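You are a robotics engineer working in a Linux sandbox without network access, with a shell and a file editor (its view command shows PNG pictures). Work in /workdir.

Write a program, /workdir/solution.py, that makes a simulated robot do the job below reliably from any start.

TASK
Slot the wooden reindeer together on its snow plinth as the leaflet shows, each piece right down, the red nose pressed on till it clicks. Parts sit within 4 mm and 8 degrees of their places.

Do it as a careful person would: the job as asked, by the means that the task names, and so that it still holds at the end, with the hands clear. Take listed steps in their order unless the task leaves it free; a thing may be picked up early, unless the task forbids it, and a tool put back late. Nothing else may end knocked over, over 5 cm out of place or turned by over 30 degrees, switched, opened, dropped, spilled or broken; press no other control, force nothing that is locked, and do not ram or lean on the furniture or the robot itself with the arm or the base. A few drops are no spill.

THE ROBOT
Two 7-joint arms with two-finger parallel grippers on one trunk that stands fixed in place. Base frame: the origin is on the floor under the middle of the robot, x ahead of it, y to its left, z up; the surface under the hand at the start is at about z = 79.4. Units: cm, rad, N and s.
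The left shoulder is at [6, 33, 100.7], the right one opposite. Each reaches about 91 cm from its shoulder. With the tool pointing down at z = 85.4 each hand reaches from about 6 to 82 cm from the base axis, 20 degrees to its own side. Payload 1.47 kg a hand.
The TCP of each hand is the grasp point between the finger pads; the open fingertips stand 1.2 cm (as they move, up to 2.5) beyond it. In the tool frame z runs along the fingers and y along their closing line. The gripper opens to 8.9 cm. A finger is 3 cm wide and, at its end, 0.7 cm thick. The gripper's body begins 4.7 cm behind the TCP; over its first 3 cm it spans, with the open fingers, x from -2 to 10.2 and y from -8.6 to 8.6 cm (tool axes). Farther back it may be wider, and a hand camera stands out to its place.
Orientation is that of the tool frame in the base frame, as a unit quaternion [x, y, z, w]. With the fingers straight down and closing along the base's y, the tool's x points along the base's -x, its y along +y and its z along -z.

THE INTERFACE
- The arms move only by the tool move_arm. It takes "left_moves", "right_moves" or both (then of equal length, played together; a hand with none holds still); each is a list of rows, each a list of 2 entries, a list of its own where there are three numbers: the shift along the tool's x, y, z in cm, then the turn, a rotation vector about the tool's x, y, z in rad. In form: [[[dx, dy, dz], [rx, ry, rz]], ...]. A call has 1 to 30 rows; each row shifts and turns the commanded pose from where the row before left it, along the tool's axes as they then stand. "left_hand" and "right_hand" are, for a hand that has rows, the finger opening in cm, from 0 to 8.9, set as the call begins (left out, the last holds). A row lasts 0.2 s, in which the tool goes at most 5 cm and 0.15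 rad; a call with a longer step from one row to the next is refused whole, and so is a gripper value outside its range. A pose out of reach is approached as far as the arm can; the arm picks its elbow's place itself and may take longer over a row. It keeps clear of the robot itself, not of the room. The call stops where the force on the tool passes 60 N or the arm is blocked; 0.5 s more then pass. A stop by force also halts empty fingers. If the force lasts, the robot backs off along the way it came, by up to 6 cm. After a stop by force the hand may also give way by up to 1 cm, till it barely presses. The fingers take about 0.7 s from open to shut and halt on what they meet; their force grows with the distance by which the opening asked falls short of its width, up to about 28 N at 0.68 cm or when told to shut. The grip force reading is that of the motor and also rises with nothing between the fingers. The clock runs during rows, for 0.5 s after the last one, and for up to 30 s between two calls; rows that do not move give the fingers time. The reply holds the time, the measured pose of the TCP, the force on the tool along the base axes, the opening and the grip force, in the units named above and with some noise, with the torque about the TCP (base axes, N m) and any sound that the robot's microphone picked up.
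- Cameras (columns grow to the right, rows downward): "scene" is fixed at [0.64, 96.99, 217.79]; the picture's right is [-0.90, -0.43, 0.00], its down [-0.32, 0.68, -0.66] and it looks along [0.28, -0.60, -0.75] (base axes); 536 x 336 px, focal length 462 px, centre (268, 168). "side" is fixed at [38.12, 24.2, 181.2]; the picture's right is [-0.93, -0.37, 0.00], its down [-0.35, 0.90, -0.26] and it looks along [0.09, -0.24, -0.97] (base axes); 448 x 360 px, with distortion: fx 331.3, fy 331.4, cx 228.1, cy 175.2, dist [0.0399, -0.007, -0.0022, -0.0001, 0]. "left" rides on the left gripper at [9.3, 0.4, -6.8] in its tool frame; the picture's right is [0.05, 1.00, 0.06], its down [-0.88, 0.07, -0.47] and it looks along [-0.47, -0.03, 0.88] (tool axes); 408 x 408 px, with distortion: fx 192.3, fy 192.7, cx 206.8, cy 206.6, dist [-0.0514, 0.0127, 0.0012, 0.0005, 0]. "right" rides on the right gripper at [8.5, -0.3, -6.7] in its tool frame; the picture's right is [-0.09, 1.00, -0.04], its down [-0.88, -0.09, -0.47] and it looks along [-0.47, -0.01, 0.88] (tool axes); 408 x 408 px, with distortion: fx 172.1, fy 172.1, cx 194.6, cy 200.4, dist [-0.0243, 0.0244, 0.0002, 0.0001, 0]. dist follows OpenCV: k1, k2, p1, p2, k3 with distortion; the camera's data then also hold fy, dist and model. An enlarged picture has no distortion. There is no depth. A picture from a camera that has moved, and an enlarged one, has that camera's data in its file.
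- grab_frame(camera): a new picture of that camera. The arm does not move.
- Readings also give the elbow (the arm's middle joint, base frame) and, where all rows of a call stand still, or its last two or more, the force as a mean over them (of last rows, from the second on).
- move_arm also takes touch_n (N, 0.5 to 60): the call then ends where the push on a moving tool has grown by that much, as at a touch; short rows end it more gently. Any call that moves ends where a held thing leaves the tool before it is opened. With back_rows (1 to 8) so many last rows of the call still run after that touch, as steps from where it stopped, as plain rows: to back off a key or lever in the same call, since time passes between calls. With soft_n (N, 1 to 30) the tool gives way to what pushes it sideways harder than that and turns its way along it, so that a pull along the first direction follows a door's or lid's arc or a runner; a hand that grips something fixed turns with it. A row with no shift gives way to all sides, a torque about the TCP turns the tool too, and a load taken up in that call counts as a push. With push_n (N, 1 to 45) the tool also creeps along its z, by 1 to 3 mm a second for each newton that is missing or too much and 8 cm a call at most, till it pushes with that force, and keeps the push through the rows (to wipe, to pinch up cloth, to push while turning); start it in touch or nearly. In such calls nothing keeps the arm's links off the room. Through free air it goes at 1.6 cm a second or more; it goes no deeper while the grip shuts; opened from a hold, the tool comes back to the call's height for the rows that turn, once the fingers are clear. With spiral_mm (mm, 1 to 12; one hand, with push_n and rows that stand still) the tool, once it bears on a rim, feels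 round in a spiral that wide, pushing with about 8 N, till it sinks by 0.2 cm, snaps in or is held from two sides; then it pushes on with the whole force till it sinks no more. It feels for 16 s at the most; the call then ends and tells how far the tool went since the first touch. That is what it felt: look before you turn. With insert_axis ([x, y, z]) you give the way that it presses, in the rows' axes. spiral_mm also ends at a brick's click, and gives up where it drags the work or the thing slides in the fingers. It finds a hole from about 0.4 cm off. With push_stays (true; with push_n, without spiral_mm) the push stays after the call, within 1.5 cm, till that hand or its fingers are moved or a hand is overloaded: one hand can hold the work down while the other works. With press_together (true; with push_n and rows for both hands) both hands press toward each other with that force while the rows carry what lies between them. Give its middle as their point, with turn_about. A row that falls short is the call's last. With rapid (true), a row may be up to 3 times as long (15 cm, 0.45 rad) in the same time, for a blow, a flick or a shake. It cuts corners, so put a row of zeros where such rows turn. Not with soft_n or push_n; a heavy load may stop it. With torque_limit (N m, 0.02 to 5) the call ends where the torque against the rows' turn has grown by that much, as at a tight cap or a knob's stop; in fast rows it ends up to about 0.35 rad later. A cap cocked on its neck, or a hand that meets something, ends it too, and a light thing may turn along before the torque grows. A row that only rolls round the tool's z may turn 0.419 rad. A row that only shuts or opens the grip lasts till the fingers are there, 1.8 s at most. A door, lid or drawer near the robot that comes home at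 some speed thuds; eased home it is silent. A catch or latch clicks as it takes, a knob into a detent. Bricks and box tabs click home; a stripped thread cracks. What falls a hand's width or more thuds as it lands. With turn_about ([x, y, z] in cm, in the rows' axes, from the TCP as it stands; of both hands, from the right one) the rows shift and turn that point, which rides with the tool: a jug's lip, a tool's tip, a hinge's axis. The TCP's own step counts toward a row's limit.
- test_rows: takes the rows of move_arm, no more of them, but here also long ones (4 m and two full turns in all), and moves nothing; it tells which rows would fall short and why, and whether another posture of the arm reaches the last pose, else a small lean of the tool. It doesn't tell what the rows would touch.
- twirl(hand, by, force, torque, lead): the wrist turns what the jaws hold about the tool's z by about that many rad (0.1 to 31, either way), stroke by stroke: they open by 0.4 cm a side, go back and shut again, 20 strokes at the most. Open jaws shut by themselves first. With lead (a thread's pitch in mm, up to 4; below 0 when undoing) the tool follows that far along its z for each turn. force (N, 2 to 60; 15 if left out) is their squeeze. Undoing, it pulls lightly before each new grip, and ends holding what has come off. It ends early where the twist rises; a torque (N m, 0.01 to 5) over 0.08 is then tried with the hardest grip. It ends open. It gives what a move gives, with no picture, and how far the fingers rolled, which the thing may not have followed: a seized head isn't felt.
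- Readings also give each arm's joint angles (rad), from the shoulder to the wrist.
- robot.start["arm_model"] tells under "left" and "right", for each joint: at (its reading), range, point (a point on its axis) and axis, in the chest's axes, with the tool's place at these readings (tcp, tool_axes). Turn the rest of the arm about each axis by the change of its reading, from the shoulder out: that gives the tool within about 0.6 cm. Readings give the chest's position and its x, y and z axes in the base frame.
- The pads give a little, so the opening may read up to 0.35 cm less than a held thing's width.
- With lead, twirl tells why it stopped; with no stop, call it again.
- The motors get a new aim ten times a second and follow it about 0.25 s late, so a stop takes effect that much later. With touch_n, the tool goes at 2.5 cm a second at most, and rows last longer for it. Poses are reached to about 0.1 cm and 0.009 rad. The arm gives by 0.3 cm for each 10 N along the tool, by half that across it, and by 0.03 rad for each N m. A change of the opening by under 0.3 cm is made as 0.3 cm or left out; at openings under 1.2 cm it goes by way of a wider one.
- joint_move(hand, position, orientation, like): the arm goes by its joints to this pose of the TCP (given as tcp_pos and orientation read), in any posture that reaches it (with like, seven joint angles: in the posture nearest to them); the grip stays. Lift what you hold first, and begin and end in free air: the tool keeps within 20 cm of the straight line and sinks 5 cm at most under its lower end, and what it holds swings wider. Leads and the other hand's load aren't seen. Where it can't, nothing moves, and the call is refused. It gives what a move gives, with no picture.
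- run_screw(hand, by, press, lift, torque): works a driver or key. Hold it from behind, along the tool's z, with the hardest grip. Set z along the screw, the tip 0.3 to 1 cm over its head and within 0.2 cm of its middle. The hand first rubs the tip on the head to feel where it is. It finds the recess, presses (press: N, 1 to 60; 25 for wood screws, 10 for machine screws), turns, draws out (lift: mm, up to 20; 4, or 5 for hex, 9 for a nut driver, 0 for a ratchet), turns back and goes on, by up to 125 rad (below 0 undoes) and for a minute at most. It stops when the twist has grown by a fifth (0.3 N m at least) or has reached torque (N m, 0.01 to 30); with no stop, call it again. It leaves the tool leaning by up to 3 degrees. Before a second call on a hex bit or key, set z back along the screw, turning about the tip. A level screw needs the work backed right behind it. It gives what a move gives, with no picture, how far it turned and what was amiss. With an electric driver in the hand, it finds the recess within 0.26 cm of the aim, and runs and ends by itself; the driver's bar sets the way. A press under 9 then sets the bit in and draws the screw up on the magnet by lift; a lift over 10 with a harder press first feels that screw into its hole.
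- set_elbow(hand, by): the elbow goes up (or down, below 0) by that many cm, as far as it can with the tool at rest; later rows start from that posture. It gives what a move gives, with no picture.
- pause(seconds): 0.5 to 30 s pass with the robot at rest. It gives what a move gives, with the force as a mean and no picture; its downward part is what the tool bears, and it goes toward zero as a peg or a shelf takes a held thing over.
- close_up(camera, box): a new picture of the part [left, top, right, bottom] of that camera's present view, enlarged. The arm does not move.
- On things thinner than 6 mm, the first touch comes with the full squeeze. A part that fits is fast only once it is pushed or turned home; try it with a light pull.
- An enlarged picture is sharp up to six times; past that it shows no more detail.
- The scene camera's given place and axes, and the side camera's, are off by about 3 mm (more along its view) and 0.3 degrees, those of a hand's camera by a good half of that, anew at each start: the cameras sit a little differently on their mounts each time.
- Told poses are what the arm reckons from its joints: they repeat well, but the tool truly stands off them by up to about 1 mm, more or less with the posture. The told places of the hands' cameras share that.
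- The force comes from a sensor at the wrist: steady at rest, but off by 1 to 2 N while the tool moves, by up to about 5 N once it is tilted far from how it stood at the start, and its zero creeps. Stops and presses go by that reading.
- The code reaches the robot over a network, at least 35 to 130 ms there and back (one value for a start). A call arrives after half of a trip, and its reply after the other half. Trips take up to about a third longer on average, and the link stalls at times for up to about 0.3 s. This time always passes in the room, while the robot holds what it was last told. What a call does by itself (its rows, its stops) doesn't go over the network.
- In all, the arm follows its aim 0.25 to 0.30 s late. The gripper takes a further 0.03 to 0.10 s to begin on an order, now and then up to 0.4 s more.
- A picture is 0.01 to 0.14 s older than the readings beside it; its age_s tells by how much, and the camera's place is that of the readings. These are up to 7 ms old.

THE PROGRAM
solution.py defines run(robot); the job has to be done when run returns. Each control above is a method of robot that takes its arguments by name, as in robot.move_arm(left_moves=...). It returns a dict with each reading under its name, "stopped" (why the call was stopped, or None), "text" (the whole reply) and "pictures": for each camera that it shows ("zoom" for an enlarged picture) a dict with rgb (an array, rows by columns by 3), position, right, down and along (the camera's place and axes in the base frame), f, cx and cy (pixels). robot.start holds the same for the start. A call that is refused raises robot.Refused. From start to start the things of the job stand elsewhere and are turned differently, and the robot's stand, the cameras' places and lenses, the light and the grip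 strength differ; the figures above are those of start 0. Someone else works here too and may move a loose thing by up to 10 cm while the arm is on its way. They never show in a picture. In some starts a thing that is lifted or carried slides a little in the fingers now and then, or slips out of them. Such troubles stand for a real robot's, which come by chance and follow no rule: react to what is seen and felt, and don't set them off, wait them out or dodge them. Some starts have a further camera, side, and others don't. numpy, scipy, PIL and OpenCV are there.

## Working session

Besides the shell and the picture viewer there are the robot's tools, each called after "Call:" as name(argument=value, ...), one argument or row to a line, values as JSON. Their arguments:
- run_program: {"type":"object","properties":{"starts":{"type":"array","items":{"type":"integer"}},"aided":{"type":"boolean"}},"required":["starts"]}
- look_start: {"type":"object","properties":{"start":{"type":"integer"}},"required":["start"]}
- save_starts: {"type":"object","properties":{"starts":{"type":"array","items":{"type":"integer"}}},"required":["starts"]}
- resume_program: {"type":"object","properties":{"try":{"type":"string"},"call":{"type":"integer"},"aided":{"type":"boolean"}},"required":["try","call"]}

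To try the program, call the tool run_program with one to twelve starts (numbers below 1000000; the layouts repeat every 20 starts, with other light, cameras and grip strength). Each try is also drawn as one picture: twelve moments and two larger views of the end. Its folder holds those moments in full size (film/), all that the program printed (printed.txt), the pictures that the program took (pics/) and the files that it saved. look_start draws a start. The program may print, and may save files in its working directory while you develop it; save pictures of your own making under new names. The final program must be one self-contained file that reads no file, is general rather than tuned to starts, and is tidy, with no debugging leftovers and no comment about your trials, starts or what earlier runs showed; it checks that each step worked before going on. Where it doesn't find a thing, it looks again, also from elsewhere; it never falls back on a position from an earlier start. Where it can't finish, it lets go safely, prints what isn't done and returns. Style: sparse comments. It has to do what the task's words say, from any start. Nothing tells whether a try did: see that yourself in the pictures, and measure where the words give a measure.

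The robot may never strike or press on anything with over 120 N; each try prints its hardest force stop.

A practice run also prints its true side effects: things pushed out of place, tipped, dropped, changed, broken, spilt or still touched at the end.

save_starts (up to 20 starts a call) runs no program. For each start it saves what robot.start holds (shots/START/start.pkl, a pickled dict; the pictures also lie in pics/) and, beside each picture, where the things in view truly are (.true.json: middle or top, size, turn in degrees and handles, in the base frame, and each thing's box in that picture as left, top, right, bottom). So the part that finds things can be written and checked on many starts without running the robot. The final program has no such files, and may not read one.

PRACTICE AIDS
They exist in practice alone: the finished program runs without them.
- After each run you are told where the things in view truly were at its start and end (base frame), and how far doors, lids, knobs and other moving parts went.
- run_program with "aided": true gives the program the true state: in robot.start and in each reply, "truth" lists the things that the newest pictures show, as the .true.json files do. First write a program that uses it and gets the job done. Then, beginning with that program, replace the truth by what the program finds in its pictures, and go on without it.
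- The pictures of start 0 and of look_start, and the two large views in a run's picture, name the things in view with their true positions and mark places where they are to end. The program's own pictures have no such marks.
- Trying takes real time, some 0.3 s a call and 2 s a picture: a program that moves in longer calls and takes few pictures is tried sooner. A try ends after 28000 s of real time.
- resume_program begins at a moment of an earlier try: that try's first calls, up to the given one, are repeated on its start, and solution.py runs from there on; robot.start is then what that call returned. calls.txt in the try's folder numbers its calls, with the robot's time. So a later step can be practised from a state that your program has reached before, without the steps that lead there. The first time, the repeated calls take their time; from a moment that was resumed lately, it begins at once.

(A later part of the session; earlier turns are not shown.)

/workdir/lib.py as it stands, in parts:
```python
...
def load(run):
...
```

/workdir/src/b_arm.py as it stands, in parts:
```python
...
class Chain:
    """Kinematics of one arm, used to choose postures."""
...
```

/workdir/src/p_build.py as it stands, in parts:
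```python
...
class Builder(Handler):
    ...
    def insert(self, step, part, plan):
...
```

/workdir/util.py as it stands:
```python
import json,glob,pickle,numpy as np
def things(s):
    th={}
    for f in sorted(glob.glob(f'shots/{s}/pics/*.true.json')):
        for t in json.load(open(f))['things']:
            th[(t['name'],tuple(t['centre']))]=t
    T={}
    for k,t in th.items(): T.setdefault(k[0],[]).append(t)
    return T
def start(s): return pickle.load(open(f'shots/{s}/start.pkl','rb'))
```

```bash
cd /workdir && cat src/p_build.py; cat runs/058_start418/notes.txt | cut -c1-260 | head -70
```

```text
# ---------------------------------------------------------------- building

class Builder(Handler):
    def supports(self, step):
        kind = 'legs' if step.kind == 'body' else 'body'
        return [self.plinth] if step.kind == 'legs' else [part for part in self.built if part.kind == kind]

    def seat(self, step):
        """Where a step's part belongs, going by the latest sight of what bears it."""
        supports = self.supports(step)
        if step.kind != 'body':
            return pose(supports[0].at([step.x, 0, step.z]), supports[0].T[:3, :3] @ rot(UP * np.pi / 2))
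        front, back = (legs.at([0, 0, step.z + 3]) for legs in supports)
        ahead = unit((front - back) * [1, 1, 0])
        up = sum(legs.T[:3, 2] for legs in supports)
        up = unit(up - ahead * (up @ ahead))
        return pose((front + back) / 2 - up * 3 * self.stretch[1], pointing(up, ahead))

    def seats(self, step, grasp):
        """The ways round in which a part fits. On the snout the fingers have to close across the body."""
        turn = np.arctan2(-grasp.hand[1, 1], grasp.hand[0, 1]) if step.kind == 'nose' else 0.0
        seat = self.seat(step)
        return [seat @ pose(R=rot(UP * (turn + more))) for more in (0.0, np.pi)[:1 + (step.kind != 'body')]]

    def misfit(self, step, part):
        """How far a part is from its seat: sideways, upward, and the angle."""
        seat = self.seat(step)
        x, y, z = apply(inverse(seat), part.at(UP * step.entry / 2)) - UP * step.entry / 2 * self.stretch[1]
        if step.kind == 'nose':
            return np.hypot(x, y), z, 0.0
        return np.hypot(x, y), z, min(apart(T, part.T)[1] for T in self.seats(step, None))

    def sits(self, step, part):
        aside, up, angle = self.misfit(step, part)
        note('SEATED', step.name, aside, up, np.degrees(angle))  #D
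        return aside < 0.3 and up < 0.22 and angle < 0.11

    def joint(self, step):
        """Points round the place where a step's part meets its support."""
        long = 7.5 if step.kind == 'body' else 3.2
        corners = np.meshgrid([-long, long], [-2, 2], [step.entry - 2, step.entry + 5])
        return apply(self.seat(step), np.stack(corners, -1).reshape(-1, 3))

    def fit_supports(self, step, pictures):
        """Follows the reindeer, which slides easily, and then the pieces that bear this step's part."""
        supports, whole = self.supports(step), [self.plinth, *self.built]
        self.set_plinth(self.plinth.T)
        olds = [s.T for s in supports]  #D
        cameras = [place_knob(pictures[0], 0.05), place_knob(pictures[1], 0.08)]
        fit(pictures, supports, self.things(), [pose_knob(whole, [0.3, 0.3, 0, 0, 0, 0.02])] + cameras,
            (0.6, 0.4, 0.25))
        spread = [0.1, 0.1, 0, 0, 0, 0.01] if step.kind == 'legs' else [0.1, 0.1, 0.08, 0.012, 0.004, 0.006]
        traces = fit(pictures, supports, self.things(), [pose_knob([s], spread) for s in supports] + cameras,
                     (0.25, 0.12, 0.07))
        note('  support', shot('support', pictures, supports), [(t.count, round(float(agreement([t])), 2)) for t in traces], [six(o, s.T) for o, s in zip(olds, supports)], pictures[1].offset)  #D
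        return agreement(traces) > 0.6

    def measure(self, arm, step, part):
        """Fits a part and its support to both hands' pictures. Tells for each whether the pictures agree."""
        points = np.vstack([self.joint(step), part.T[:3, 3] + 2 * spiral(6)])
        pictures = [hand.look(points, 1.5) for hand in (arm, arm.other)]
        support = self.fit_supports(step, pictures)
        if arm in self.held:
            return support, self.fit_load(arm, pictures)
        scope = [1.2, 1.2, 1.2, 0, 0, 0] if part.kind == 'nose' else [0.7, 0.7, 2.4, 0.16, 0.2, 0.16]
        return support, self.fit_piece(part, pictures, pose(part.middle, part.T[:3, :3]), scope)

    def observe(self, arm, step, part):
        """Measures, looking again from elsewhere while the pictures leave doubt."""
        if not arm.other.watching:
            self.watch(arm.other, self.joint(step), [arm.q])
        for sides in ((0.35, 0.6), (1.2, 1.0), (0.0, 0.8), None):
            support, piece = self.measure(arm, step, part)
            if support and piece:
                return
            if sides:
                self.watch(arm.other, self.joint(step), [arm.q], sides + (0.8, 0.5))
                if not support:
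                    self.refind_plinth([hand.look() for hand in self.arms])
        raise Trouble('the %s and its place were not both seen' % step.name)

    def aim(self, step, plan, height, nudge=(0, 0)):
        """The pose of the held part at this height over its seat."""
        seat = self.seats(step, self.held[plan.arm][1])[plan.goal]
        return seat @ pose([0, nudge[0], height * self.stretch[1]], rot(UP * nudge[1]))

    def line_up(self, step, part, plan, nudge):
        """Brings the part just over its seat by sight."""
        arm = plan.arm

        def hand(above):
            return self.aim(step, plan, step.entry + above, nudge) @ self.held[arm][1].hand

        for _ in range(4):
            self.observe(arm, step, part)
            distance, angle = apart(arm.T, hand(0.7))
            if distance < 0.25 and angle < 0.03:
                break
            if distance > 4.5 or angle > 0.25:
                self.reach(arm, arm.chain.eased(hand(2.0), 0.06))
            else:
                self.go(arm, hand(0.7), step=1.0, turn=0.06, rest=2)
        if apart(arm.T, hand(0.7))[1] > 0.008:
            self.go(arm, hand(0.55), step=0.15, touch_n=2.5)

    def lower(self, step, part, plan, nudge):
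        """Lowers the part by feel, aiming afresh before each narrow place. Tells whether it went in."""
        def sink(height, force, aside=nudge):
            # the wrist turns only in coarse steps, so the foot of the part is aimed by shifting alone
            way = self.aim(step, plan, height, aside)[:3, 3] - part.T[:3, 3]
            self.go(plan.arm, shifted(plan.arm.T, way), step=0.25 if force > 3 else 0.15, touch_n=force)
            return self.misfit(step, part)[1] / self.stretch[1]

        stops = [(step.entry + 0.35, 2.5), (step.entry + 0.15, 2.5)]
        if step.mesh < step.entry:
            stops += [(step.mesh + 0.4, 4), (step.mesh + 0.2, 4)]
        for height, force in stops + [(0.2, 2.0) if step.kind == 'nose' else (-0.4, 4)]:
            up = sink(height, force)
            if up > height + 0.45:
                break
        if step.kind != 'nose' and 0.2 < up < step.mesh - 0.1:
            sink(-0.4, 9, (0, 0))
            # under that push it may have given way in the fingers
            self.observe(plan.arm, step, part)
        note('down', np.array(self.misfit(step, part)), six(self.aim(step, plan, 0), part.T))  #D
        aside, up, angle = self.misfit(step, part)
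        return up < step.mesh - 0.42 and aside < 0.6 and angle < 0.25

    def insert(self, step, part, plan):
        arm = plan.arm
        self.check_plinth(arm.other)
        self.reach(arm, arm.chain.eased(self.aim(step, plan, step.entry + 3.5) @ self.held[arm][1].hand, 0.09))
        for nudge in NUDGES:
            self.line_up(step, part, plan, nudge)
            if self.lower(step, part, plan, nudge):
                return
            self.go(arm, shifted(arm.T, UP * (step.entry + 1.2 - self.misfit(step, part)[1])), step=0.6, rest=2)
        raise Trouble('the %s did not go in' % step.name)

    def fingertips_on(self, point, arms, others=()):
        """An arm and a pose that set shut fingertips on a point of the reindeer from above."""
        points = self.obstacles()
        points = points[points[:, 2] > point[2] + 0.3]

        def terms(arm, T, cost):
            yield cost + 0.3 * (arm is not arms[0]) + 0.1 * apart(arm.T, T)[1]
            yield 2 * self.effort(arm, T, 6.0, 0.0) if room(T, 0.0, UP, points) > 0.1 else np.inf
            yield np.inf if others and self.gap(arm, arm.chain.posture(T)[0], others) < 0 else 0.0

        candidates = []
        for arm, turn, tilt in product(arms, np.arange(4) * np.pi / 2, (0.0, 0.1, 0.2, 0.4)):
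            for lean in (0.0, -0.3, 0.3):
                R = self.plinth.T[:3, :3] @ rot([tilt, lean, 0]) @ pointing(-UP, heading(turn))
                T = pose(point - fingertip(0) * R[:, 2], R)
                candidates.append(((arm, T), terms(arm, T, 2 * tilt + 6 * abs(lean) + 0.5 * abs(np.cos(turn)))))
        best = first(cheapest(candidates))
        if best is None:
            raise Trouble('no hand can press there')
        return best

    @property
    def rump(self):
        return self.supports(STEPS[-1])[0].at([-LEG_X, 0, BACK_HIGH])

    def press(self, step, part, arm):
        """Pushes a piece right down with shut fingertips."""
        up, bodies = self.misfit(step, part)[1], self.supports(STEPS[-1])
        # legs that already bear the body are pressed through its back
        T = bodies[0].T @ pose([step.x / 2 * self.stretch[0], 0, 0]) if step.kind == 'legs' and bodies else part.T
        points = apply(inverse(T), np.vstack([thing.cloud() for thing in {part, *self.built}]))
        top = points[np.linalg.norm(points[:, :2], axis=1) < 1.2, 2].max()
        arm, T = self.fingertips_on(apply(T, UP * top), [arm, arm.other])
        self.reach(arm, shifted(T, 2 * UP), 0.0)
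        arm.move(shifted(T, -UP * (up + 0.7)), step=0.2, touch_n=18)
        arm.move(shifted(arm.T, 5 * UP), step=1.5)
        part.T = shifted(part.T, -UP * up / 2)
        self.watch(arm.other, self.joint(step), [arm.q])
        return arm

    def click_nose(self, part, clicks):
        """Presses the nose home while the other hand holds the rump down against the leverage."""
        presser, helper = self.right, self.left
        presser.busy = helper.busy = False
        top = self.fingertips_on(part.middle + UP * NOSE_RADIUS * self.stretch[1], [presser])[1]
        rump = self.fingertips_on(self.rump, [helper], [presser.chain.posture(top)[0]])[1]
        self.reach(presser, shifted(top, 2 * UP), 0.0)
        presser.busy = True
        self.reach(helper, shifted(rump, 2 * UP), 0.0)
        helper.move(shifted(rump, -0.4 * UP), step=0.2, touch_n=2.5)
        rump = helper.T
        helper.push(rump, 12, push_stays=True)
        presser.move(shifted(top, -0.4 * UP), step=0.2, touch_n=3)
        top = presser.T
        for force in (6, 10, 14, 18, 22, 26, 30, 34, 38, 42, 45, 45):
            if self.clicks > clicks:
                break
            helper.push(rump, max(12, force), push_stays=True)
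            presser.push(top, force)
            note('nose', force, presser.force, helper.force, presser.T[:3, 3] - top[:3, 3], helper.T[:3, 3] - rump[:3, 3])  #D
        for arm in (presser, helper):
            arm.move(shifted(arm.T, 5 * UP), step=0.4)
        self.watch(helper, self.joint(STEPS[3]), [presser.q])
        return self.clicks > clicks

    @property
    def clicks(self):
        return self.left.clicks + self.right.clicks

    def take(self, step, part, plan):
        """Sets the other hand to watch the seat, out of the way, and takes the part."""
        arm, grasp = plan.arm, plan.grasp
        pick, put = (T @ grasp.hand for T in (part.T, self.seats(step, grasp)[plan.goal]))
        route = [arm.chain.posture(arm.chain.eased(T, CANT))[0] for T in (pick, put)]
        route += arm.chain.postures(raised(pick, put[2, 3] + 8), shifted(put, 8 * UP), 4)
        self.watch(arm.other, self.joint(step), route)
        self.pick(part, plan)

    def fetch(self, step):
        """Gets a part for this step into a hand, in a grasp that suits its seat."""
        if all(part.T is None for part in self.loose if part.kind == step.kind) or self.disturbed:
            self.search(step.kind)
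        parts = [part for part in self.loose if part.kind == step.kind and part.T is not None]
        # one that has fallen onto the plinth is in the way of its twin
        parts = [part for part in parts if self.floor(part.cloud()).max() > self.level] or parts
        planners = []
        for part in sorted(parts, key=lambda part: np.linalg.norm(part.middle - self.plinth.middle)):
            if step.kind == 'nose':
                self.stand_nose(part, part in self.tried)
            self.settle(part)
            planners.append(Planner(self, part, lambda grasp: self.seats(step, grasp)))
        for planner in planners:
            plan = planner.direct()
            if plan is not None:
                self.take(step, planner.part, plan)
                return planner.part, plan
        for planner in planners if step.kind != 'nose' else ():
            passing = planner.passing()
            if passing is not None:
                self.pass_over(planner.part, *passing)
                return planner.part, passing[1]
        self.clear(parts[0])
        raise Trouble('no grasp suits the %s' % step.name)

    def attempt(self, step):
        part, plan = self.fetch(step)
        arm, clicks = plan.arm, self.clicks
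        arm.busy = True
        self.tried.add(part)
        try:
            self.insert(step, part, plan)
            self.release(arm)
        except Lost:
            if np.linalg.norm((self.last_seen[step.kind].middle - self.seat(step)[:3, 3])[:2]) > 5:
                raise
            # it may have fallen into its seat
            part.T = self.seat(step)
            arm.move(shifted(arm.T, 5 * UP), rest=2)
            self.watch(arm.other, self.joint(step), [arm.q])
        try:
            self.observe(arm, step, part)
        except Trouble:
            raise self.lost(part, 'is not in its place') from None
        if step.kind == 'nose':
            if self.misfit(step, part)[0] > 0.35 or not any(self.click_nose(part, clicks) for _ in range(2)):
                raise Trouble('the nose did not click')
            arm = self.right
            self.built[part] = inverse(self.plinth.T) @ self.seat(step)
            self.observe(arm, step, part)
        self.press_home(step, part, arm)

    def press_home(self, step, part, arm):
        """Presses a measured part until it is seen to sit right, and counts it as built."""
        for presses in range(3):
            if self.sits(step, part):
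                self.built[part] = inverse(self.plinth.T) @ part.T
                return
            if presses < 2 and step.kind != 'nose' and self.misfit(step, part)[0] < 0.6:
                arm.busy = False
                arm = self.press(step, part, arm)
                self.observe(arm, step, part)
        raise Trouble('the %s does not sit right' % step.name)

    def review(self, count):
        """Looks over the first steps again and presses down what has risen."""
        points = np.vstack([part.outline() for part in self.built])
        for arm in self.arms:
            self.watch(arm, points)
        for step, part in list(zip(STEPS, self.built))[:count]:
            if all(self.measure(self.right, step, part)) and not self.sits(step, part):
                self.watch(self.left, self.joint(step), [self.right.q], (0.35, 0.6, 0.8))
                self.observe(self.right, step, part)
                self.press_home(step, part, self.right)
                for arm in self.arms:
                    self.watch(arm, points)

    def free_hands(self):
        for arm in self.arms:
            arm.busy = False
        while self.caught:
            self.held.update([self.caught.popitem()])
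        for arm in list(self.held):
            with suppress(Trouble):
                self.put_down(arm)

    def build(self, step):
        self.left.failures = self.right.failures = 0
        for tries in range(TRIES):
            try:
                if tries and self.supports(STEPS[-1]):
                    self.review(3)
                if len(self.built) == STEPS.index(step):
                    self.attempt(step)
                return
            except Trouble as trouble:
                note('TROUBLE', trouble)  #D
                if tries == TRIES - 1 or isinstance(trouble, Gone):
                    raise
                print('Trying again: %s.' % trouble)
            finally:
                self.free_hands()


def run(robot):
    builder = Builder(robot)
    try:
        builder.survey()
        for step in STEPS:
            builder.build(step)
        builder.review(len(STEPS))
        print('The reindeer is built.')
    except Trouble as trouble:
        undone = [step.name for step in STEPS[len(builder.built):]] or ['the last check']
        print('Not done: %s (%s).' % (', '.join(undone), trouble))
    if builder.board.T is not None:
        builder.free_hands()
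        for arm in builder.arms:
            with suppress(Trouble):
                builder.park(arm)


  11.7 view left 0 [-1.86 -8.38 24.21] [ 0.  0. -1.] [ 0.01  0.8   0.89  1.39 -0.63  1.25 -2.19]
  23.0 view left 0 [-22.35 -17.69  20.49] [ 0.09 -0.47 -0.88] [-0.95  0.25  1.27  2.28  0.37  0.58  2.6 ]
  32.3 view left 0 [-23.28  -6.05  35.39] [-0.25 -0.02 -0.97] [-0.13  0.77  0.71  0.99 -0.35  1.74 -2.69]
  34.8 view left 0 [-12.11 -20.95  29.8 ] [ 0.11  0.07 -0.99] [-0.36 -0.02  0.9   2.09 -0.12  1.   -2.53]
  39.3 view left 0 [-34.46 -20.95  29.8 ] [ 0.05 -0.15 -0.99] [ 1.61 -0.52 -1.44  2.1  -0.42  1.07 -2.84]
  42.2 view right 0 [ 1.86 -8.38 24.21] [ 0.  0. -1.] [-0.29  0.65  1.    1.68 -0.58  1.15 -2.27]
  51.1 view right 0 [ 22.35 -17.69  20.49] [ 0.28  0.38 -0.88] [ 1.04 -0.48 -0.89  2.76 -0.07  0.34 -3.06]
  57.2 view right 0 [19.09 -8.38 35.39] [-0.09 -0.01 -1.  ] [-1.11  0.46  1.56  1.84 -0.43  1.4  -2.57]
  59.8 view right 0 [  7.92 -23.28  29.8 ] [ 0.1  -0.31 -0.95] [-1.22  0.22  2.01  2.13 -0.5   1.3  -2.04]
  62.5 view right 0 [ 30.26 -23.28  29.8 ] [ 0.11  0.03 -0.99] [-1.76  1.18  2.29  2.61 -0.85  1.47 -2.54]
  62.5 found legs 0.95 [-30.55   5.25   5.42] y [-0.97 -0.25  0.  ] z [0. 0. 1.] ('true', array([ 0.05, -0.05,  0.03]), 0)
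  62.5 found legs 0.94 [-18.61   4.87   5.47] y [-0.95 -0.31  0.  ] z [0. 0. 1.] ('true', array([ 0.06, -0.1 ,  0.07]), 0)
  62.5 found saddle 0.88 [-23.41 -12.58   2.96] y [0.01 1.   0.  ] z [ 0. -0.  1.] ('true', array([-0.04, -0.04,  0.07]), 0)
  62.5 found rib 0.91 [-17.79  -3.69   2.68] y [ 0.  1. -0.] z [0. 0. 1.] ('true', array([ 0.04, -0.05,  0.08]), 0)
  62.5 found rib 0.93 [-29.34  -2.26   2.68] y [ 0.    1.   -0.01] z [0.   0.01 1.  ] ('true', array([-0.04, -0.02,  0.09]), 0)
  62.5 found body 0.91 [23.67  5.13  5.4 ] y [-0.01  1.   -0.  ] z [-0.  0.  1.] ('true', array([-0.01,  0.08,  0.01]), 0)
  62.5 confirm antlers #0 0.96 [497] [ 0.03 -0.04  0.01 -0.36 -0.17 -0.06]
  62.5 found antlers 0.87 [23.33 -4.71  4.47] y [-0.    1.   -0.01] z [0.   0.01 1.  ] ('true', array([-0.02,  0.04,  0.07]), 0)
  62.5 found nose 0.95 [  8.39 -11.83   0.71] y [0. 1. 0.] z [0. 0. 1.] ('true', array([ 0.05,  0.01, -0.08]), 0)
  62.5 found ears 0.88 [ 28.99 -13.58   1.6 ] y [-0.  1. -0.] z [-0.  0.  1.] ('true', array([-0.04,  0.06,  0.01]), 0)
  62.5 confirm tail #1 1.0 [67] [-0.04 -0.02  0.   -0.25 -0.11  0.73]
  62.5 found tail 0.87 [ 15.87 -13.57   2.6 ] y [0.01 1.   0.  ] z [ 0. -0.  1.] ('true', array([-0.05,  0.03,  0.1 ]), 0)
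  62.5 survey #2 [93.61 92.25] [('body', 0.93), ('legs', 0.95), ('legs', 0.95), ('antlers', 0.89), ('saddle', 0.9), ('rib', 0.93), ('rib', 0.93), ('ears', 0.89), ('tail', 0.9)] [array([ 0.09, -0.06,  0.15]), array([-0.07,  0.1 , -0.08])]
  92.6 view right 0 [ 23.07 -17.67  12.51] [ 0.63  0.46 -0.63] [-1.78  1.43  1.44  2.85 -2.23  0.65 -2.21]
  92.6 pick legs left faces 0.29 tip [0.   0.   7.33] [0. 1. 0.] [ 0.  0. -1.] z [ 0. -0. -1.]
  95.4 confirm legs #3 0.83 [133] [-0.03 -0.03 -0.    0.02  0.13 -0.36]
 100.4 grip 0.58 0.56 [0.3 0.2 0.6] [ 0.05 -0.04  0.01]
 101.9 lift [ 0.1 -0.5 -0.2]
 103.1 lift [-0.4 -0.1 -0.4]
 103.1 confirm plinth #4 0.92 [417] [-0.1  -0.01  0.01  0.08  0.22  0.17]
 104.8 test left left hand would fall short: row 2 (row 2: joint 1 at its end (1 is at the shoulder); short by 6.7 cm and 0.087 rad; another posture of the arm reaches the last pose)
 106.5 refused it found no way there; nothing moved
 108.0 refused it found no way there; nothing moved
 111.4 test left left hand would fall short: row 2 (row 2: joint 1 at its end (1 is at the shoulder); short by 8.7 cm and 0.105 rad; another posture of the arm reaches the last pose)
 111.4 refused it found no way there; nothing moved
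 111.4 refused it found no way there; nothing moved
 111.4 travel failed left [ 2.97 -0.75 -2.13  1.01 -0.64  1.6  -2.43] [ 0.35  0.82  0.64  1.15 -0.47  1.3  -2.43]
 111.4 TROUBLE the left hand did not get to where it was needed
 111.4 put down legs (array([0., 0., 1.]), array([ 0.,  0., -1.]))
 113.9 DROP legs
 114.9    ! left move_arm [0.6 0.7 0.3] heard: thud
 116.2 LOST legs slipped out of the fingers [-12.24  -1.82  23.43]
 122.8 view left 0 [-12.24  -4.62  35.05] [-0.21 -0.17 -0.96] [-0.13  0.7   0.72  1.18 -0.18  1.51 -2.15]
 125.3 view left 0 [ -1.01 -19.6   29.52] [ 0.11  0.07 -0.99] [-0.06  0.27  0.87  1.86 -0.37  1.11 -2.16]
 128.2 view left 0 [-23.48 -19.6   29.52] [ 0.05 -0.16 -0.99] [-0.46 -0.02  0.69  2.13  0.18  0.94 -3.06]
 128.2 confirm body #5 0.6 [16] [ 0.01 -0.01  0.    0.    0.    0.08]
 128.2 confirm legs #6 0.96 [136, 318, 14] [-0.   -0.   -0.01  0.01  0.11 -0.26]
 128.2 confirm antlers #7 0.0 [] [ 0. -0.  0. -0.  0. -0.]
 128.2 confirm saddle #8 0.88 [103, 117, 71] [-0.    0.    0.   -0.04  0.02  0.06]
 128.2 confirm nose #9 0.85 [15, 19] [ 0.12 -0.06  0.03  0.    0.   -0.  ]
 128.2 confirm rib #10 0.89 [65, 109, 97] [-0.   -0.01  0.02  0.06  0.05  0.19]
 128.2 confirm rib #11 0.89 [120, 116, 23] [ 0.02 -0.03 -0.   -0.26  0.02  0.47]
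 128.2 confirm ears #12 0.0 [] [-0.  0.  0.  0.  0.  0.]
 128.2 confirm tail #13 0.0 [] [-0.  0.  0. -0. -0. -0.]
 128.2 search legs [-25.08  -1.08 -13.94  10.06] #14 cpu 56 s, 288 MB
 157.2 view left 0 [-23.4   -6.08  35.05] [-0.25 -0.02 -0.97] [-0.09  0.74  0.6   1.02 -0.28  1.71 -2.73]
 159.7 view left 0 [-12.17 -21.06  29.52] [ 0.11  0.07 -0.99] [-0.22 -0.    0.75  2.1  -0.14  0.99 -2.51]
 164.1 view left 0 [-34.64 -21.06  29.52] [ 0.05 -0.16 -0.99] [ 1.61 -0.58 -1.44  2.11 -0.49  1.07 -2.8 ]
 164.1 confirm body #15 0.0 [] [ 0.  0. -0. -0.  0. -0.]
 164.1 confirm legs #16 0.95 [225, 349, 335] [ 0.04  0.01 -0.03  0.06 -0.02  0.23]
 164.1 confirm antlers #17 0.0 [] [ 0. -0.  0. -0.  0. -0.]
 164.1 confirm saddle #18 0.92 [94, 106, 109] [-0.01  0.   -0.03  0.09  0.07 -0.2 ]
 164.1 confirm nose #19 0.0 [] [ 0. -0.  0.  0.  0. -0.]
 164.1 confirm rib #20 0.95 [83, 97, 111] [-0.    0.02 -0.04 -0.05  0.02 -0.2 ]
 164.1 confirm rib #21 0.95 [106, 121, 104] [-0.03  0.03 -0.03  0.03 -0.04 -0.4 ]
 164.1 confirm ears #22 0.0 [] [-0.  0.  0.  0.  0.  0.]
 164.1 confirm tail #23 0.0 [] [-0.  0.  0. -0. -0. -0.]
 164.1 search legs [-36 -14 -16   9] #24 cpu 63 s, 288 MB
 174.3 view right 0 [ 0.   -9.36 35.05] [-0.17 -0.01 -0.98] [-0.24  0.85  1.29  1.28 -0.68  1.68 -2.2 ]
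 176.4 view right 0 [-11.23 -24.34  29.52] [ 0.1  -0.31 -0.95] [ 0.21  0.78  1.14  1.36 -0.87  1.71 -1.72]
```

```bash
cd /workdir && cat dev.py; grep -c "refused" runs/05[4-8]*/notes.txt | grep -v ":0"; grep -h "travel failed" runs/05[4-8]*/notes.txt | cut -c1-200; ls runs | tail -50 | tr '\n' ' '
```

```text
import pickle, time, sys, traceback, faulthandler
faulthandler.enable(open("fault.txt", "w"))
np.set_printoptions(precision=2, suppress=True, linewidth=250)
LOG, FITS, CALLS, NOW = [], [], [], dict(t=0, truth=None, b=None)
def note(*a):
    a = [round(float(x), 2) if isinstance(x, (float, np.floating)) else x for x in a]
    with open('notes.txt', 'a') as f: print('%6.1f' % NOW['t'], *a, file=f)
def heard(arm, control, arguments, reply):
    NOW['t'] = reply['time']; NOW['truth'] = reply.get('truth')
    pl = [np.array(t['centre']) for t in NOW['truth'] or [] if t['name'] == 'snow plinth']
    CALLS.append(dict(t=reply['time'], control=control, side=arm.side, q=arm.q, T=arm.T, oq=arm.other.q, force=arm.force, arguments=arguments, plinth=pl and pl[0], width=arm.width))
    if pl:
        if NOW.get('pl') is not None and np.linalg.norm(pl[0] - NOW['pl']) > 0.4: note('   PLINTH MOVED', len(CALLS) - 1, arm.side, control, pl[0] - NOW['pl'])
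        NOW['pl'] = pl[0]
    extra = [l for l in reply['text'].split('\n') if not l.startswith(('time', 'left_', 'right_', 'chest', 'left joints', 'right joints'))]
    if reply['stopped'] or any(w in reply['text'].lower() for w in ('click', 'thud', 'sound', 'heard')):
        note('   !', arm.side, control, arm.force, ' | '.join(extra).replace('the force on the tool changed by as much as was asked', 'touch').replace("; the commanded pose now lies on the row's line, as far along as the tool got", '')[:300])
def usage():
    import resource
    return 'cpu %d s, %d MB' % (time.process_time(), resource.getrusage(resource.RUSAGE_SELF).ru_maxrss // 1024)
def keep(p):
    p.n = len(LOG); LOG.append(dict(jpg=cv2.imencode('.png', p.rgb)[1], f=p.f, centre=p.centre, told=p.told, side=p.arm.side, hands=p.hands, tag=NOW['t'])); return p
def shot(tag, pictures, targets):
    b = NOW['b']; things = b.things()
    FITS.append(dict(tag=tag, t=NOW['t'], pics=[(p.n, p.T) for p in pictures], things=[(t.kind, t.T.copy(), t in targets) for t in things], stretch=b.stretch.copy(), truth=NOW['truth']))
    return '#%d' % (len(FITS) - 1)
def dump():
    pickle.dump(dict(fits=FITS, calls=CALLS, log=LOG), open('log.pkl', 'wb'))
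def six(A, B):
    D = inverse(A) @ B
    return np.r_[D[:3, 3], np.degrees(rotvec(D))]
NAMES={'legs':'pair of legs','rib':'reindeer rib','saddle':'red saddle','tail':'white tail','ears':'pair of ears','antlers':'pair of antlers','body':'reindeer body','nose':'red nose','plinth':'snow plinth'}
def off(part):
    c = [t for t in NOW['truth'] or [] if t['name'] == NAMES[part.kind]]
    if not c: return ''
    c = min(c, key=lambda t: np.linalg.norm(part.middle - t['centre']))
    return ('true', part.middle - c['centre'], c['tilt'])
def down(yaw, lean=0.0): return pointing(-UP, heading(yaw)) @ rot([0, -lean, 0])
_run = run
def run(robot):
    try: _run(robot)
    except Exception: note(traceback.format_exc()); print(traceback.format_exc().strip().split('\n')[-1][:100])
    finally: note('END', usage()); dump()
runs/058_start404/notes.txt:1
runs/058_start415/notes.txt:1
runs/058_start418/notes.txt:4
  96.4 travel failed right [-1.52  1.18  2.51  2.34 -0.67  1.75 -2.4 ] [-2.33  0.49  2.93  2.68  2.94 -0.06  0.  ]
 554.7 travel failed right [-2.86  1.55  2.57  2.7  -0.43  1.84 -2.61] [-2.81  1.42  2.33  2.72 -0.63  1.64 -2.66]
 111.4 travel failed left [ 2.97 -0.75 -2.13  1.01 -0.64  1.6  -2.43] [ 0.35  0.82  0.64  1.15 -0.47  1.3  -2.43]
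049_start213 049_start214 049_start215 049_start217 049_start220 049_start225 049_start229 049_start237 049_start249 050_start300 050_start301 050_start302 050_start303 050_start304 050_start305 050_start306 050_start307 050_start308 050_start309 051_start306 052_start306 053_start301 053_start306 054_start301 054_start303 054_start306 055_start301 055_start303 055_start306 056_start301 056_start303 056_start306 057_start310 057_start311 057_start312 057_start313 057_start314 057_start315 057_start316 057_start317 057_start318 057_start319 058_start400 058_start402 058_start404 058_start407 058_start408 058_start412 058_start415 058_start418 
```

```bash
cd /workdir && cat lib.py ed.py ev.sh; cat src/k_grasp.py
```

```text
import glob,sys
NOW={}
def note(*a): print(*a)
def shot(*a): return ''
for _f in ['a_head','c_pic','b_arm']+sorted(x[4:-3] for x in glob.glob('src/[d-z]_*.py')):
    exec(compile(open(f'src/{_f}.py').read(),f'src/{_f}.py','exec'))
from util import *
import time
np.set_printoptions(precision=3,suppress=True,linewidth=200)
class FakeArm:
    def __init__(s,side): s.side=side; s.correction=np.eye(4); s.out=1 if side=='left' else -1
def load(run):
    d=pickle.load(open(glob.glob(f'runs/{run}/log.pkl')[0],'rb'))
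    arms={s:FakeArm(s) for s in('left','right')};P=[]
    for z in d['log']:
        T=z['told']
        p=Picture(dict(rgb=cv2.imdecode(z['jpg'],1),position=T[:3,3],right=T[:3,0],down=T[:3,1],along=T[:3,2],f=z['f'],cx=z['centre'][0]+.5,cy=z['centre'][1]+.5))
        p.arm=arms.get(z['side']);p.hands=z['hands'];p.tag=z['tag'];p.z=z;P.append(p)
    d['arms']=arms
    return d,P
def save(name,ims,cols=None,scale=1):
    cols=cols or len(ims);rows=[]
    for k in range(0,len(ims),cols):
        r=ims[k:k+cols];H=max(i.shape[0] for i in r)
        rows.append(np.hstack([np.pad(i,((0,H-i.shape[0]),(0,3),(0,0))) for i in r]))
    W=max(r.shape[1] for r in rows)
    im=np.vstack([np.pad(r,((0,3),(0,W-r.shape[1]),(0,0))) for r in rows])[...,::-1]
    if scale!=1: im=cv2.resize(im,None,fx=scale,fy=scale,interpolation=cv2.INTER_AREA)
    cv2.imwrite(name,im)
def draw(p,traces,k=2):
    im=cv2.resize(p.rgb,None,fx=k,fy=k,interpolation=cv2.INTER_CUBIC)
    for t in traces:
        if t.picture is not p: continue
        px=(t.lines()[0]+.5)*k-.5
        for q,h in zip(px,t.hits()): cv2.circle(im,tuple(np.round(q*16).astype(int)),12,(0,255,0) if h else (255,0,255),-1,cv2.LINE_AA,4)
    return im
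NAMES={'legs':'pair of legs','rib':'reindeer rib','saddle':'red saddle','tail':'white tail','ears':'pair of ears','antlers':'pair of antlers','body':'reindeer body','nose':'red nose','plinth':'snow plinth'}
def err(t,T):
    c=min(T[NAMES[t.kind]],key=lambda x:np.linalg.norm(t.middle-x['centre']))
    y=np.degrees(np.arctan2(t.T[1,0],t.T[0,0]))
    return (t.middle-c['centre']).round(2),round(float((y-c['yaw']+90)%180-90),1)
PL=make_plates()
def scene(d,P,k):
    F=d['fits'][k];st=F['stretch'].copy();hs=iter(HOLDERS)
    th=[Thing(kind,holder(next(hs)[2]) if kind=='holder' else PL[kind],st,T.copy()) for kind,T,_ in F['things']]
    tg=[t for t,f in zip(th,F['things']) if f[2]];pics=[]
    for n,T in F['pics']:
        p=P[n];p.arm=None;p.told=T;p.offset=np.zeros(3);pics.append(p)
    return F,pics,th,tg
def overlay(d,P,k,z=1.3):
    F,pics,th,tg=scene(d,P,k);out=[]
    for p in pics:
        tr=[t for t in(Trace(p,x,th) for x in tg) if t.count]
        for t in tr:t.search(.1)
        im=draw(p,tr,z);cv2.putText(im,'#%d'%k,(3,14),0,.5,(255,255,0),1);out.append(im)
    return out
def rectify(p,O,a,b,xr,yr,ppc=60,gamma=1.0,grid=1.0,polys=()):
    import rect as R_
    T=p.T;c=dict(rgb=p.rgb,position=T[:3,3],right=T[:3,0],down=T[:3,1],along=T[:3,2],f=p.f,cx=p.centre[0]+.5,cy=p.centre[1]+.5)
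    return R_.rect(c,O,a,b,xr,yr,ppc,gamma,grid,polys)
def six(A, B):
    D = inverse(A) @ B
    return np.r_[D[:3, 3], np.degrees(rotvec(D))]
def off(p): return ''
def sub(f,*pairs):
    f='src/'+f+'.py' if '.' not in f else f
    s=open(f).read()
    for a,b in zip(pairs[::2],pairs[1::2]):
        assert s.count(a)==1,(f,s.count(a),a)
        s=s.replace(a,b)
    open(f,'w').write(s)
def span(f,a,b,new):
    f='src/'+f+'.py' if '.' not in f else f
    s=open(f).read();i=s.index(a);j=s.index(b,i+1) if b else len(s)
    open(f,'w').write(s[:i]+new+s[j:])
#!/bin/bash
# ev.sh run: notable events only
for d in runs/$1; do r=${d#runs/}; echo "== $r"; ./n.sh $r ${2:-150} ${3:-0} | grep -E "END|sweep|search|PLINTH|LOST|TROUBLE|FOUND [^n]|refind|thud|passing|take |blocked|force on|passed|put down|failed|NO VIEW|short|refused|roll |Error|piece .* #[0-9]+ \.[0-5]" | grep -v " test "; done
# ---------------------------------------------------------------- grasps

# hand: the tool's pose in the part's axes; wide and loose: the openings before the grip and after it.
Grasp = namedtuple('Grasp', 'cost by hand width wide loose')
PAD = 1.5


def face_grasps(part):
    """Grips on the two faces of a plate, with the fingers leaning in its plane."""
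    cells = part.plate.area * part.stretch
    balance, width = cells[:, 0].mean(), THICK * part.stretch[0]
    grasps = []
    for lean in (0.0, 0.25, -0.25, 0.5, -0.5, 0.8, -0.8, 1.15, -1.15, 1.55, -1.55, 2.3, -2.3, np.pi):
        side, ahead = np.array([np.cos(lean), 0, np.sin(lean)]), np.array([np.sin(lean), 0, -np.cos(lean)])
        across, along = cells @ side[::2], cells @ ahead[::2]
        for offset in np.arange(np.ceil(across.min() * 3), across.max() * 3) / 3:
            under = np.abs(across - offset) < PAD
            for depth in along[under].min() + np.array([0.9, 1.3, 1.7, 2.2, 2.8, 3.5]):
                pad = cells[under & (along < depth)]
                area, lever = 0.09 * len(pad), abs(pad[:, 0].mean() - balance)
                if area < 1.5 or lever > 3.5:
                    continue
                cost = 3 / area + 0.2 * lever / np.sqrt(pad.var(0).sum()) + 0.6 * abs(lean)
                place = offset * side + (depth - fingertip(width)) * ahead
                grasps += [Grasp(cost, 'faces', pose(place, pointing(ahead, sign * side)), width, 2.0, 1.3)
                           for sign in (-1, 1)]
    return grasps


def pinches(across, along, middle, reach):
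    """Where pads that reach so far to either side of `middle` can pinch an outline: low, high, flaw."""
    away = np.abs(along - middle)
    core = np.sort(across[away < 0.6 * reach])
    for run in np.split(core, np.flatnonzero(np.diff(core) > 1.6) + 1) + [core]:
        if len(run) < 2 or not 0.9 < run[-1] - run[0] < 8.6:
            continue
        near = (across > run[0] - 1.2) & (across < run[-1] + 1.2)
        slants, touches, ends = [], [], []
        for sign, end in ((-1, run[0]), (1, run[-1])):
            out = sign * (across - end)
            most = out[near & (away < reach)].max()
            slants.append(2.5 * (out[near & (away < reach + 0.4)].max() - most))
            touches.append(along[near & (away < reach) & (out > most - 0.05)])
            ends.append(end + sign * most)
        skew = max(0, touches[0].min() - touches[1].max(), touches[1].min() - touches[0].max()) / np.ptp(ends)
        if max(slants) < 0.3 and skew < 0.12 and np.ptp(ends) < 8.6:
            yield ends[0], ends[1], sum(slants) + 3 * skew, np.concatenate(touches).mean()


def edge_grasps(part):
    """Grips on two cut edges of a plate that lies on its side. A leaning finger grips with its corner."""
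    cells = part.plate.area * part.stretch
    points = np.vstack([part.plate.points * part.stretch, cells])
    down = np.array([0, -np.sign(part.T[2, 1]), 0])
    grasps = []
    for angle in np.arange(0, np.pi - 0.01, np.pi / 18):
        closing, strip = np.array([np.cos(angle), 0, np.sin(angle)]), np.array([-np.sin(angle), 0, np.cos(angle)])
        across, along = points @ closing[::2], points @ strip[::2]
        for middle in np.arange(along.min(), along.max(), 0.3):
            for reach, leans in ((PAD - 0.2, [0.0]), (0.5, [0.45, -0.45, 0.75, -0.75])):
                for low, high, flaw, touch in set(pinches(across, along, middle, reach)):
                    width, centre = high - low, closing * (low + high) / 2
                    lever = np.linalg.norm((centre + touch * strip)[::2] - cells.mean(0))
                    for lean in leans:
                        ahead = np.cos(lean) * down + np.sin(lean) * strip
                        side = np.cos(lean) * strip - np.sin(lean) * down
                        # the middle of the pad's rounded corner, or of its end
                        corner = centre + middle * strip + (THICK / 2 * part.stretch[0] - 0.08 - 0.35) * down
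                        place = corner + np.sign(lean) * (PAD - 0.3) * side - (fingertip(width) - 0.35) * ahead
                        cost = 1.5 + 2 * flaw + 0.2 * lever + max(0, width - 7.6)
                        grasps += [Grasp(cost, 'edges', pose(place, pointing(ahead, sign * side)), width,
                                         min(width + 1.0, OPEN), min(width + 0.8, OPEN)) for sign in (-1, 1)]
    return grasps


def ball_grasps(part):
    """Grips on the nose's equator."""
    radius, grasps = NOSE_RADIUS * part.stretch[0], []
    for spin, lean in product(np.arange(24) * np.pi / 12, np.arange(-3, 4) * 0.3):
        R = rot(UP * spin) @ pointing(-UP, heading(0)) @ rot([0, lean, 0])
        for aside in (0.0, 0.45, -0.45, 0.9, -0.9):
            place = UP * NOSE_FLAT * part.stretch[1] - R @ [aside, 0, fingertip(2 * radius) - 0.55]
            grasps.append(Grasp(1.2 * abs(lean) + 0.6 * abs(aside), 'ball', pose(place, R), 2 * radius,
                                2 * radius + 1.2, 2 * radius + 0.8))
    return grasps


def grasps_of(part):
    if part.kind == 'nose':
        grasps = ball_grasps(part)
    else:
        flatness = abs(part.T[2, 1])
        grasps = (face_grasps(part) if flatness < 0.93 else []) + (edge_grasps(part) if flatness > 0.4 else [])
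    return sorted((g for g in grasps if (part.T @ g.hand)[2, 2] < -0.35), key=lambda g: g.cost)


def way_in(T):
    """The direction, about upward, along which the open fingers come and go."""
    return unit(UP - T[2, 1] * T[:3, 1])


def room(T, opening, way, points):
    """The hand's least clearance on its way to T."""
    points = points[np.linalg.norm(points - apply(T, [2, 0, -12]), axis=1) < 28]
    least = hand_clearance(T, opening, points)
    for back in (1.0, 2.2, 3.6, 5.2, 7.5):
        if least > 0:
            least = min(least, hand_clearance(shifted(T, back * way), opening, points))
    return least
```

```bash
cd /workdir && export OMP_NUM_THREADS=1 OPENBLAS_NUM_THREADS=1 && cat > j9.py <<'E'
import pickle,glob,numpy as np,sys
np.set_printoptions(precision=2,suppress=True,linewidth=220)
tot=0
for f in sorted(sum((glob.glob('runs/%s/log.pkl'%g) for g in sys.argv[1:]),[])):
    C=pickle.load(open(f,'rb'))['calls']
    out=[]
    for side in('left','right'):
        c=[x for x in C if x['side']==side];inm=None
        for i,x in enumerate(c):
            m=x['q'][2]<0
            if m and inm is None: inm=i
            if inm is not None and (not m or i==len(c)-1):
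                held=any(0.3<y['width']<0.9 for y in c[inm:i])
                if held: out.append('%s %.0f-%.0f out by %s w%.1f maxq0 %.2f %s'%(side[0],c[inm]['t'],x['t'],x['control'][:5],x['width'],max(abs(y['q'][0]) for y in c[inm:i]),c[i-1]['q'][:3]))
                tot+=1
                inm=None
    print(f[5:17],out)
print(tot)
E
python3 j9.py '050*' '057*' '058*'
```

```text
058_start400 ['l 417-449 out by joint w0.0 maxq0 0.94 [ 0.87  0.11 -0.56]']
058_start402 []
058_start404 []
058_start407 ['l 36-133 out by joint w1.3 maxq0 3.06 [ 3.04 -0.97 -1.85]']
058_start408 []
058_start412 []
058_start415 []
058_start418 ['l 39-121 out by joint w0.0 maxq0 2.97 [ 2.79 -0.57 -2.03]']
24
```

```bash
cd /workdir && export OMP_NUM_THREADS=1 OPENBLAS_NUM_THREADS=1 && python3 j9.py '04*' | grep -v '\[\]'; python3 - <<'E'
import pickle,glob,numpy as np
np.set_printoptions(precision=2,suppress=True,linewidth=220)
C=pickle.load(open('runs/058_start418/log.pkl','rb'))['calls']
for x in C:
    if x['side']=='left' and 30<x['t']<125: print('%.1f'%x['t'],x['control'],x['q'],x['T'][:3,3],x['T'][:3,2],x['T'][:3,0])
E
python3 - <<'E'
import sys;sys.path.insert(0,'/workdir')
from lib import *
c=Chain(start(0),'left');print(c.range.T);c=Chain(start(0),'right');print(c.range.T)
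E
```

```text
041_start147 ['l 37-128 out by joint w1.3 maxq0 3.06 [ 3.03 -0.99 -1.84]']
041_start156 ['l 36-126 out by joint w1.3 maxq0 1.02 [ 0.98  0.68 -0.42]']
57
30.9 joint_move [-0.13  0.77  0.71  0.99 -0.35  1.74 -2.7 ] [62.7  17.36 98.71] [-0.25 -0.02 -0.97] [-0.97  0.01  0.25]
32.3 move_arm [-0.13  0.77  0.71  0.99 -0.35  1.74 -2.69] [62.69 17.36 98.7 ] [-0.25 -0.02 -0.97] [-0.97  0.01  0.25]
34.8 move_arm [-0.36 -0.02  0.9   2.09 -0.12  1.   -2.53] [48.13 10.64 95.94] [ 0.11  0.07 -0.99] [-0.99 -0.02 -0.11]
39.3 move_arm [ 1.61 -0.52 -1.44  2.1  -0.42  1.07 -2.84] [52.84 30.31 95.74] [ 0.05 -0.15 -0.99] [-1.    0.05 -0.06]
95.4 move_arm [ 2.88 -0.87 -2.21  1.37 -0.7   1.25 -2.33] [65.56 11.24 87.41] [ 0.  0. -1.] [-1.   -0.09 -0.  ]
99.0 move_arm [ 2.9  -0.94 -2.27  1.41 -0.76  1.14 -2.31] [65.65 11.11 81.21] [ 0.  0. -1.] [-1.   -0.08 -0.  ]
100.4 move_arm [ 2.9  -0.95 -2.26  1.41 -0.76  1.14 -2.31] [65.64 11.14 81.25] [-0.  0. -1.] [-1.   -0.08 -0.  ]
101.9 move_arm [ 2.9  -0.94 -2.26  1.4  -0.75  1.15 -2.32] [65.68 11.17 81.86] [ 0.  0. -1.] [-1.   -0.08 -0.  ]
103.1 move_arm [ 2.89 -0.92 -2.23  1.39 -0.74  1.19 -2.32] [65.67 11.09 83.75] [ 0.  0. -1.] [-1.   -0.08 -0.  ]
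104.8 move_arm [ 2.9  -0.84 -2.19  1.31 -0.68  1.32 -2.36] [65.67 11.1  90.56] [ 0.  0. -1.] [-1.   -0.08 -0.  ]
106.5 move_arm [ 2.97 -0.79 -2.17  1.09 -0.63  1.54 -2.42] [65.62 11.09 99.67] [-0.  0. -1.] [-1.   -0.08  0.  ]
108.0 move_arm [ 2.97 -0.75 -2.13  1.01 -0.63  1.6  -2.43] [ 65.68  11.09 105.21] [ 0.06 -0.02 -1.  ] [-1.   -0.08 -0.05]
113.9 move_arm [ 2.83 -0.63 -2.06  1.36 -0.56  1.42 -2.37] [ 60.87   8.47 101.64] [ 0.04 -0.02 -1.  ] [-1.   -0.04 -0.04]
114.9 move_arm [ 2.78 -0.57 -2.03  1.53 -0.54  1.33 -2.33] [57.57  6.76 99.19] [ 0.03 -0.01 -1.  ] [-1.   -0.01 -0.03]
116.2 move_arm [ 2.79 -0.57 -2.03  1.53 -0.54  1.33 -2.33] [57.55  6.59 99.22] [ 0.03 -0.01 -1.  ] [-1.   -0.01 -0.03]
121.4 joint_move [-0.12  0.7   0.72  1.17 -0.19  1.52 -2.15] [61.29  9.17 97.93] [-0.21 -0.17 -0.96] [-0.86 -0.44  0.26]
122.8 move_arm [-0.13  0.7   0.72  1.18 -0.18  1.51 -2.15] [61.24  9.3  98.04] [-0.21 -0.18 -0.96] [-0.86 -0.44  0.27]
[[-3.054 -2.025 -3.054 -0.052 -3.054 -1.658 -3.054]
 [ 3.054  2.059  3.054  3.159  3.054  3.107  3.054]]
[[-3.054 -2.025 -3.054 -0.052 -3.054 -1.658 -3.054]
 [ 3.054  2.059  3.054  3.159  3.054  3.107  3.054]]
```

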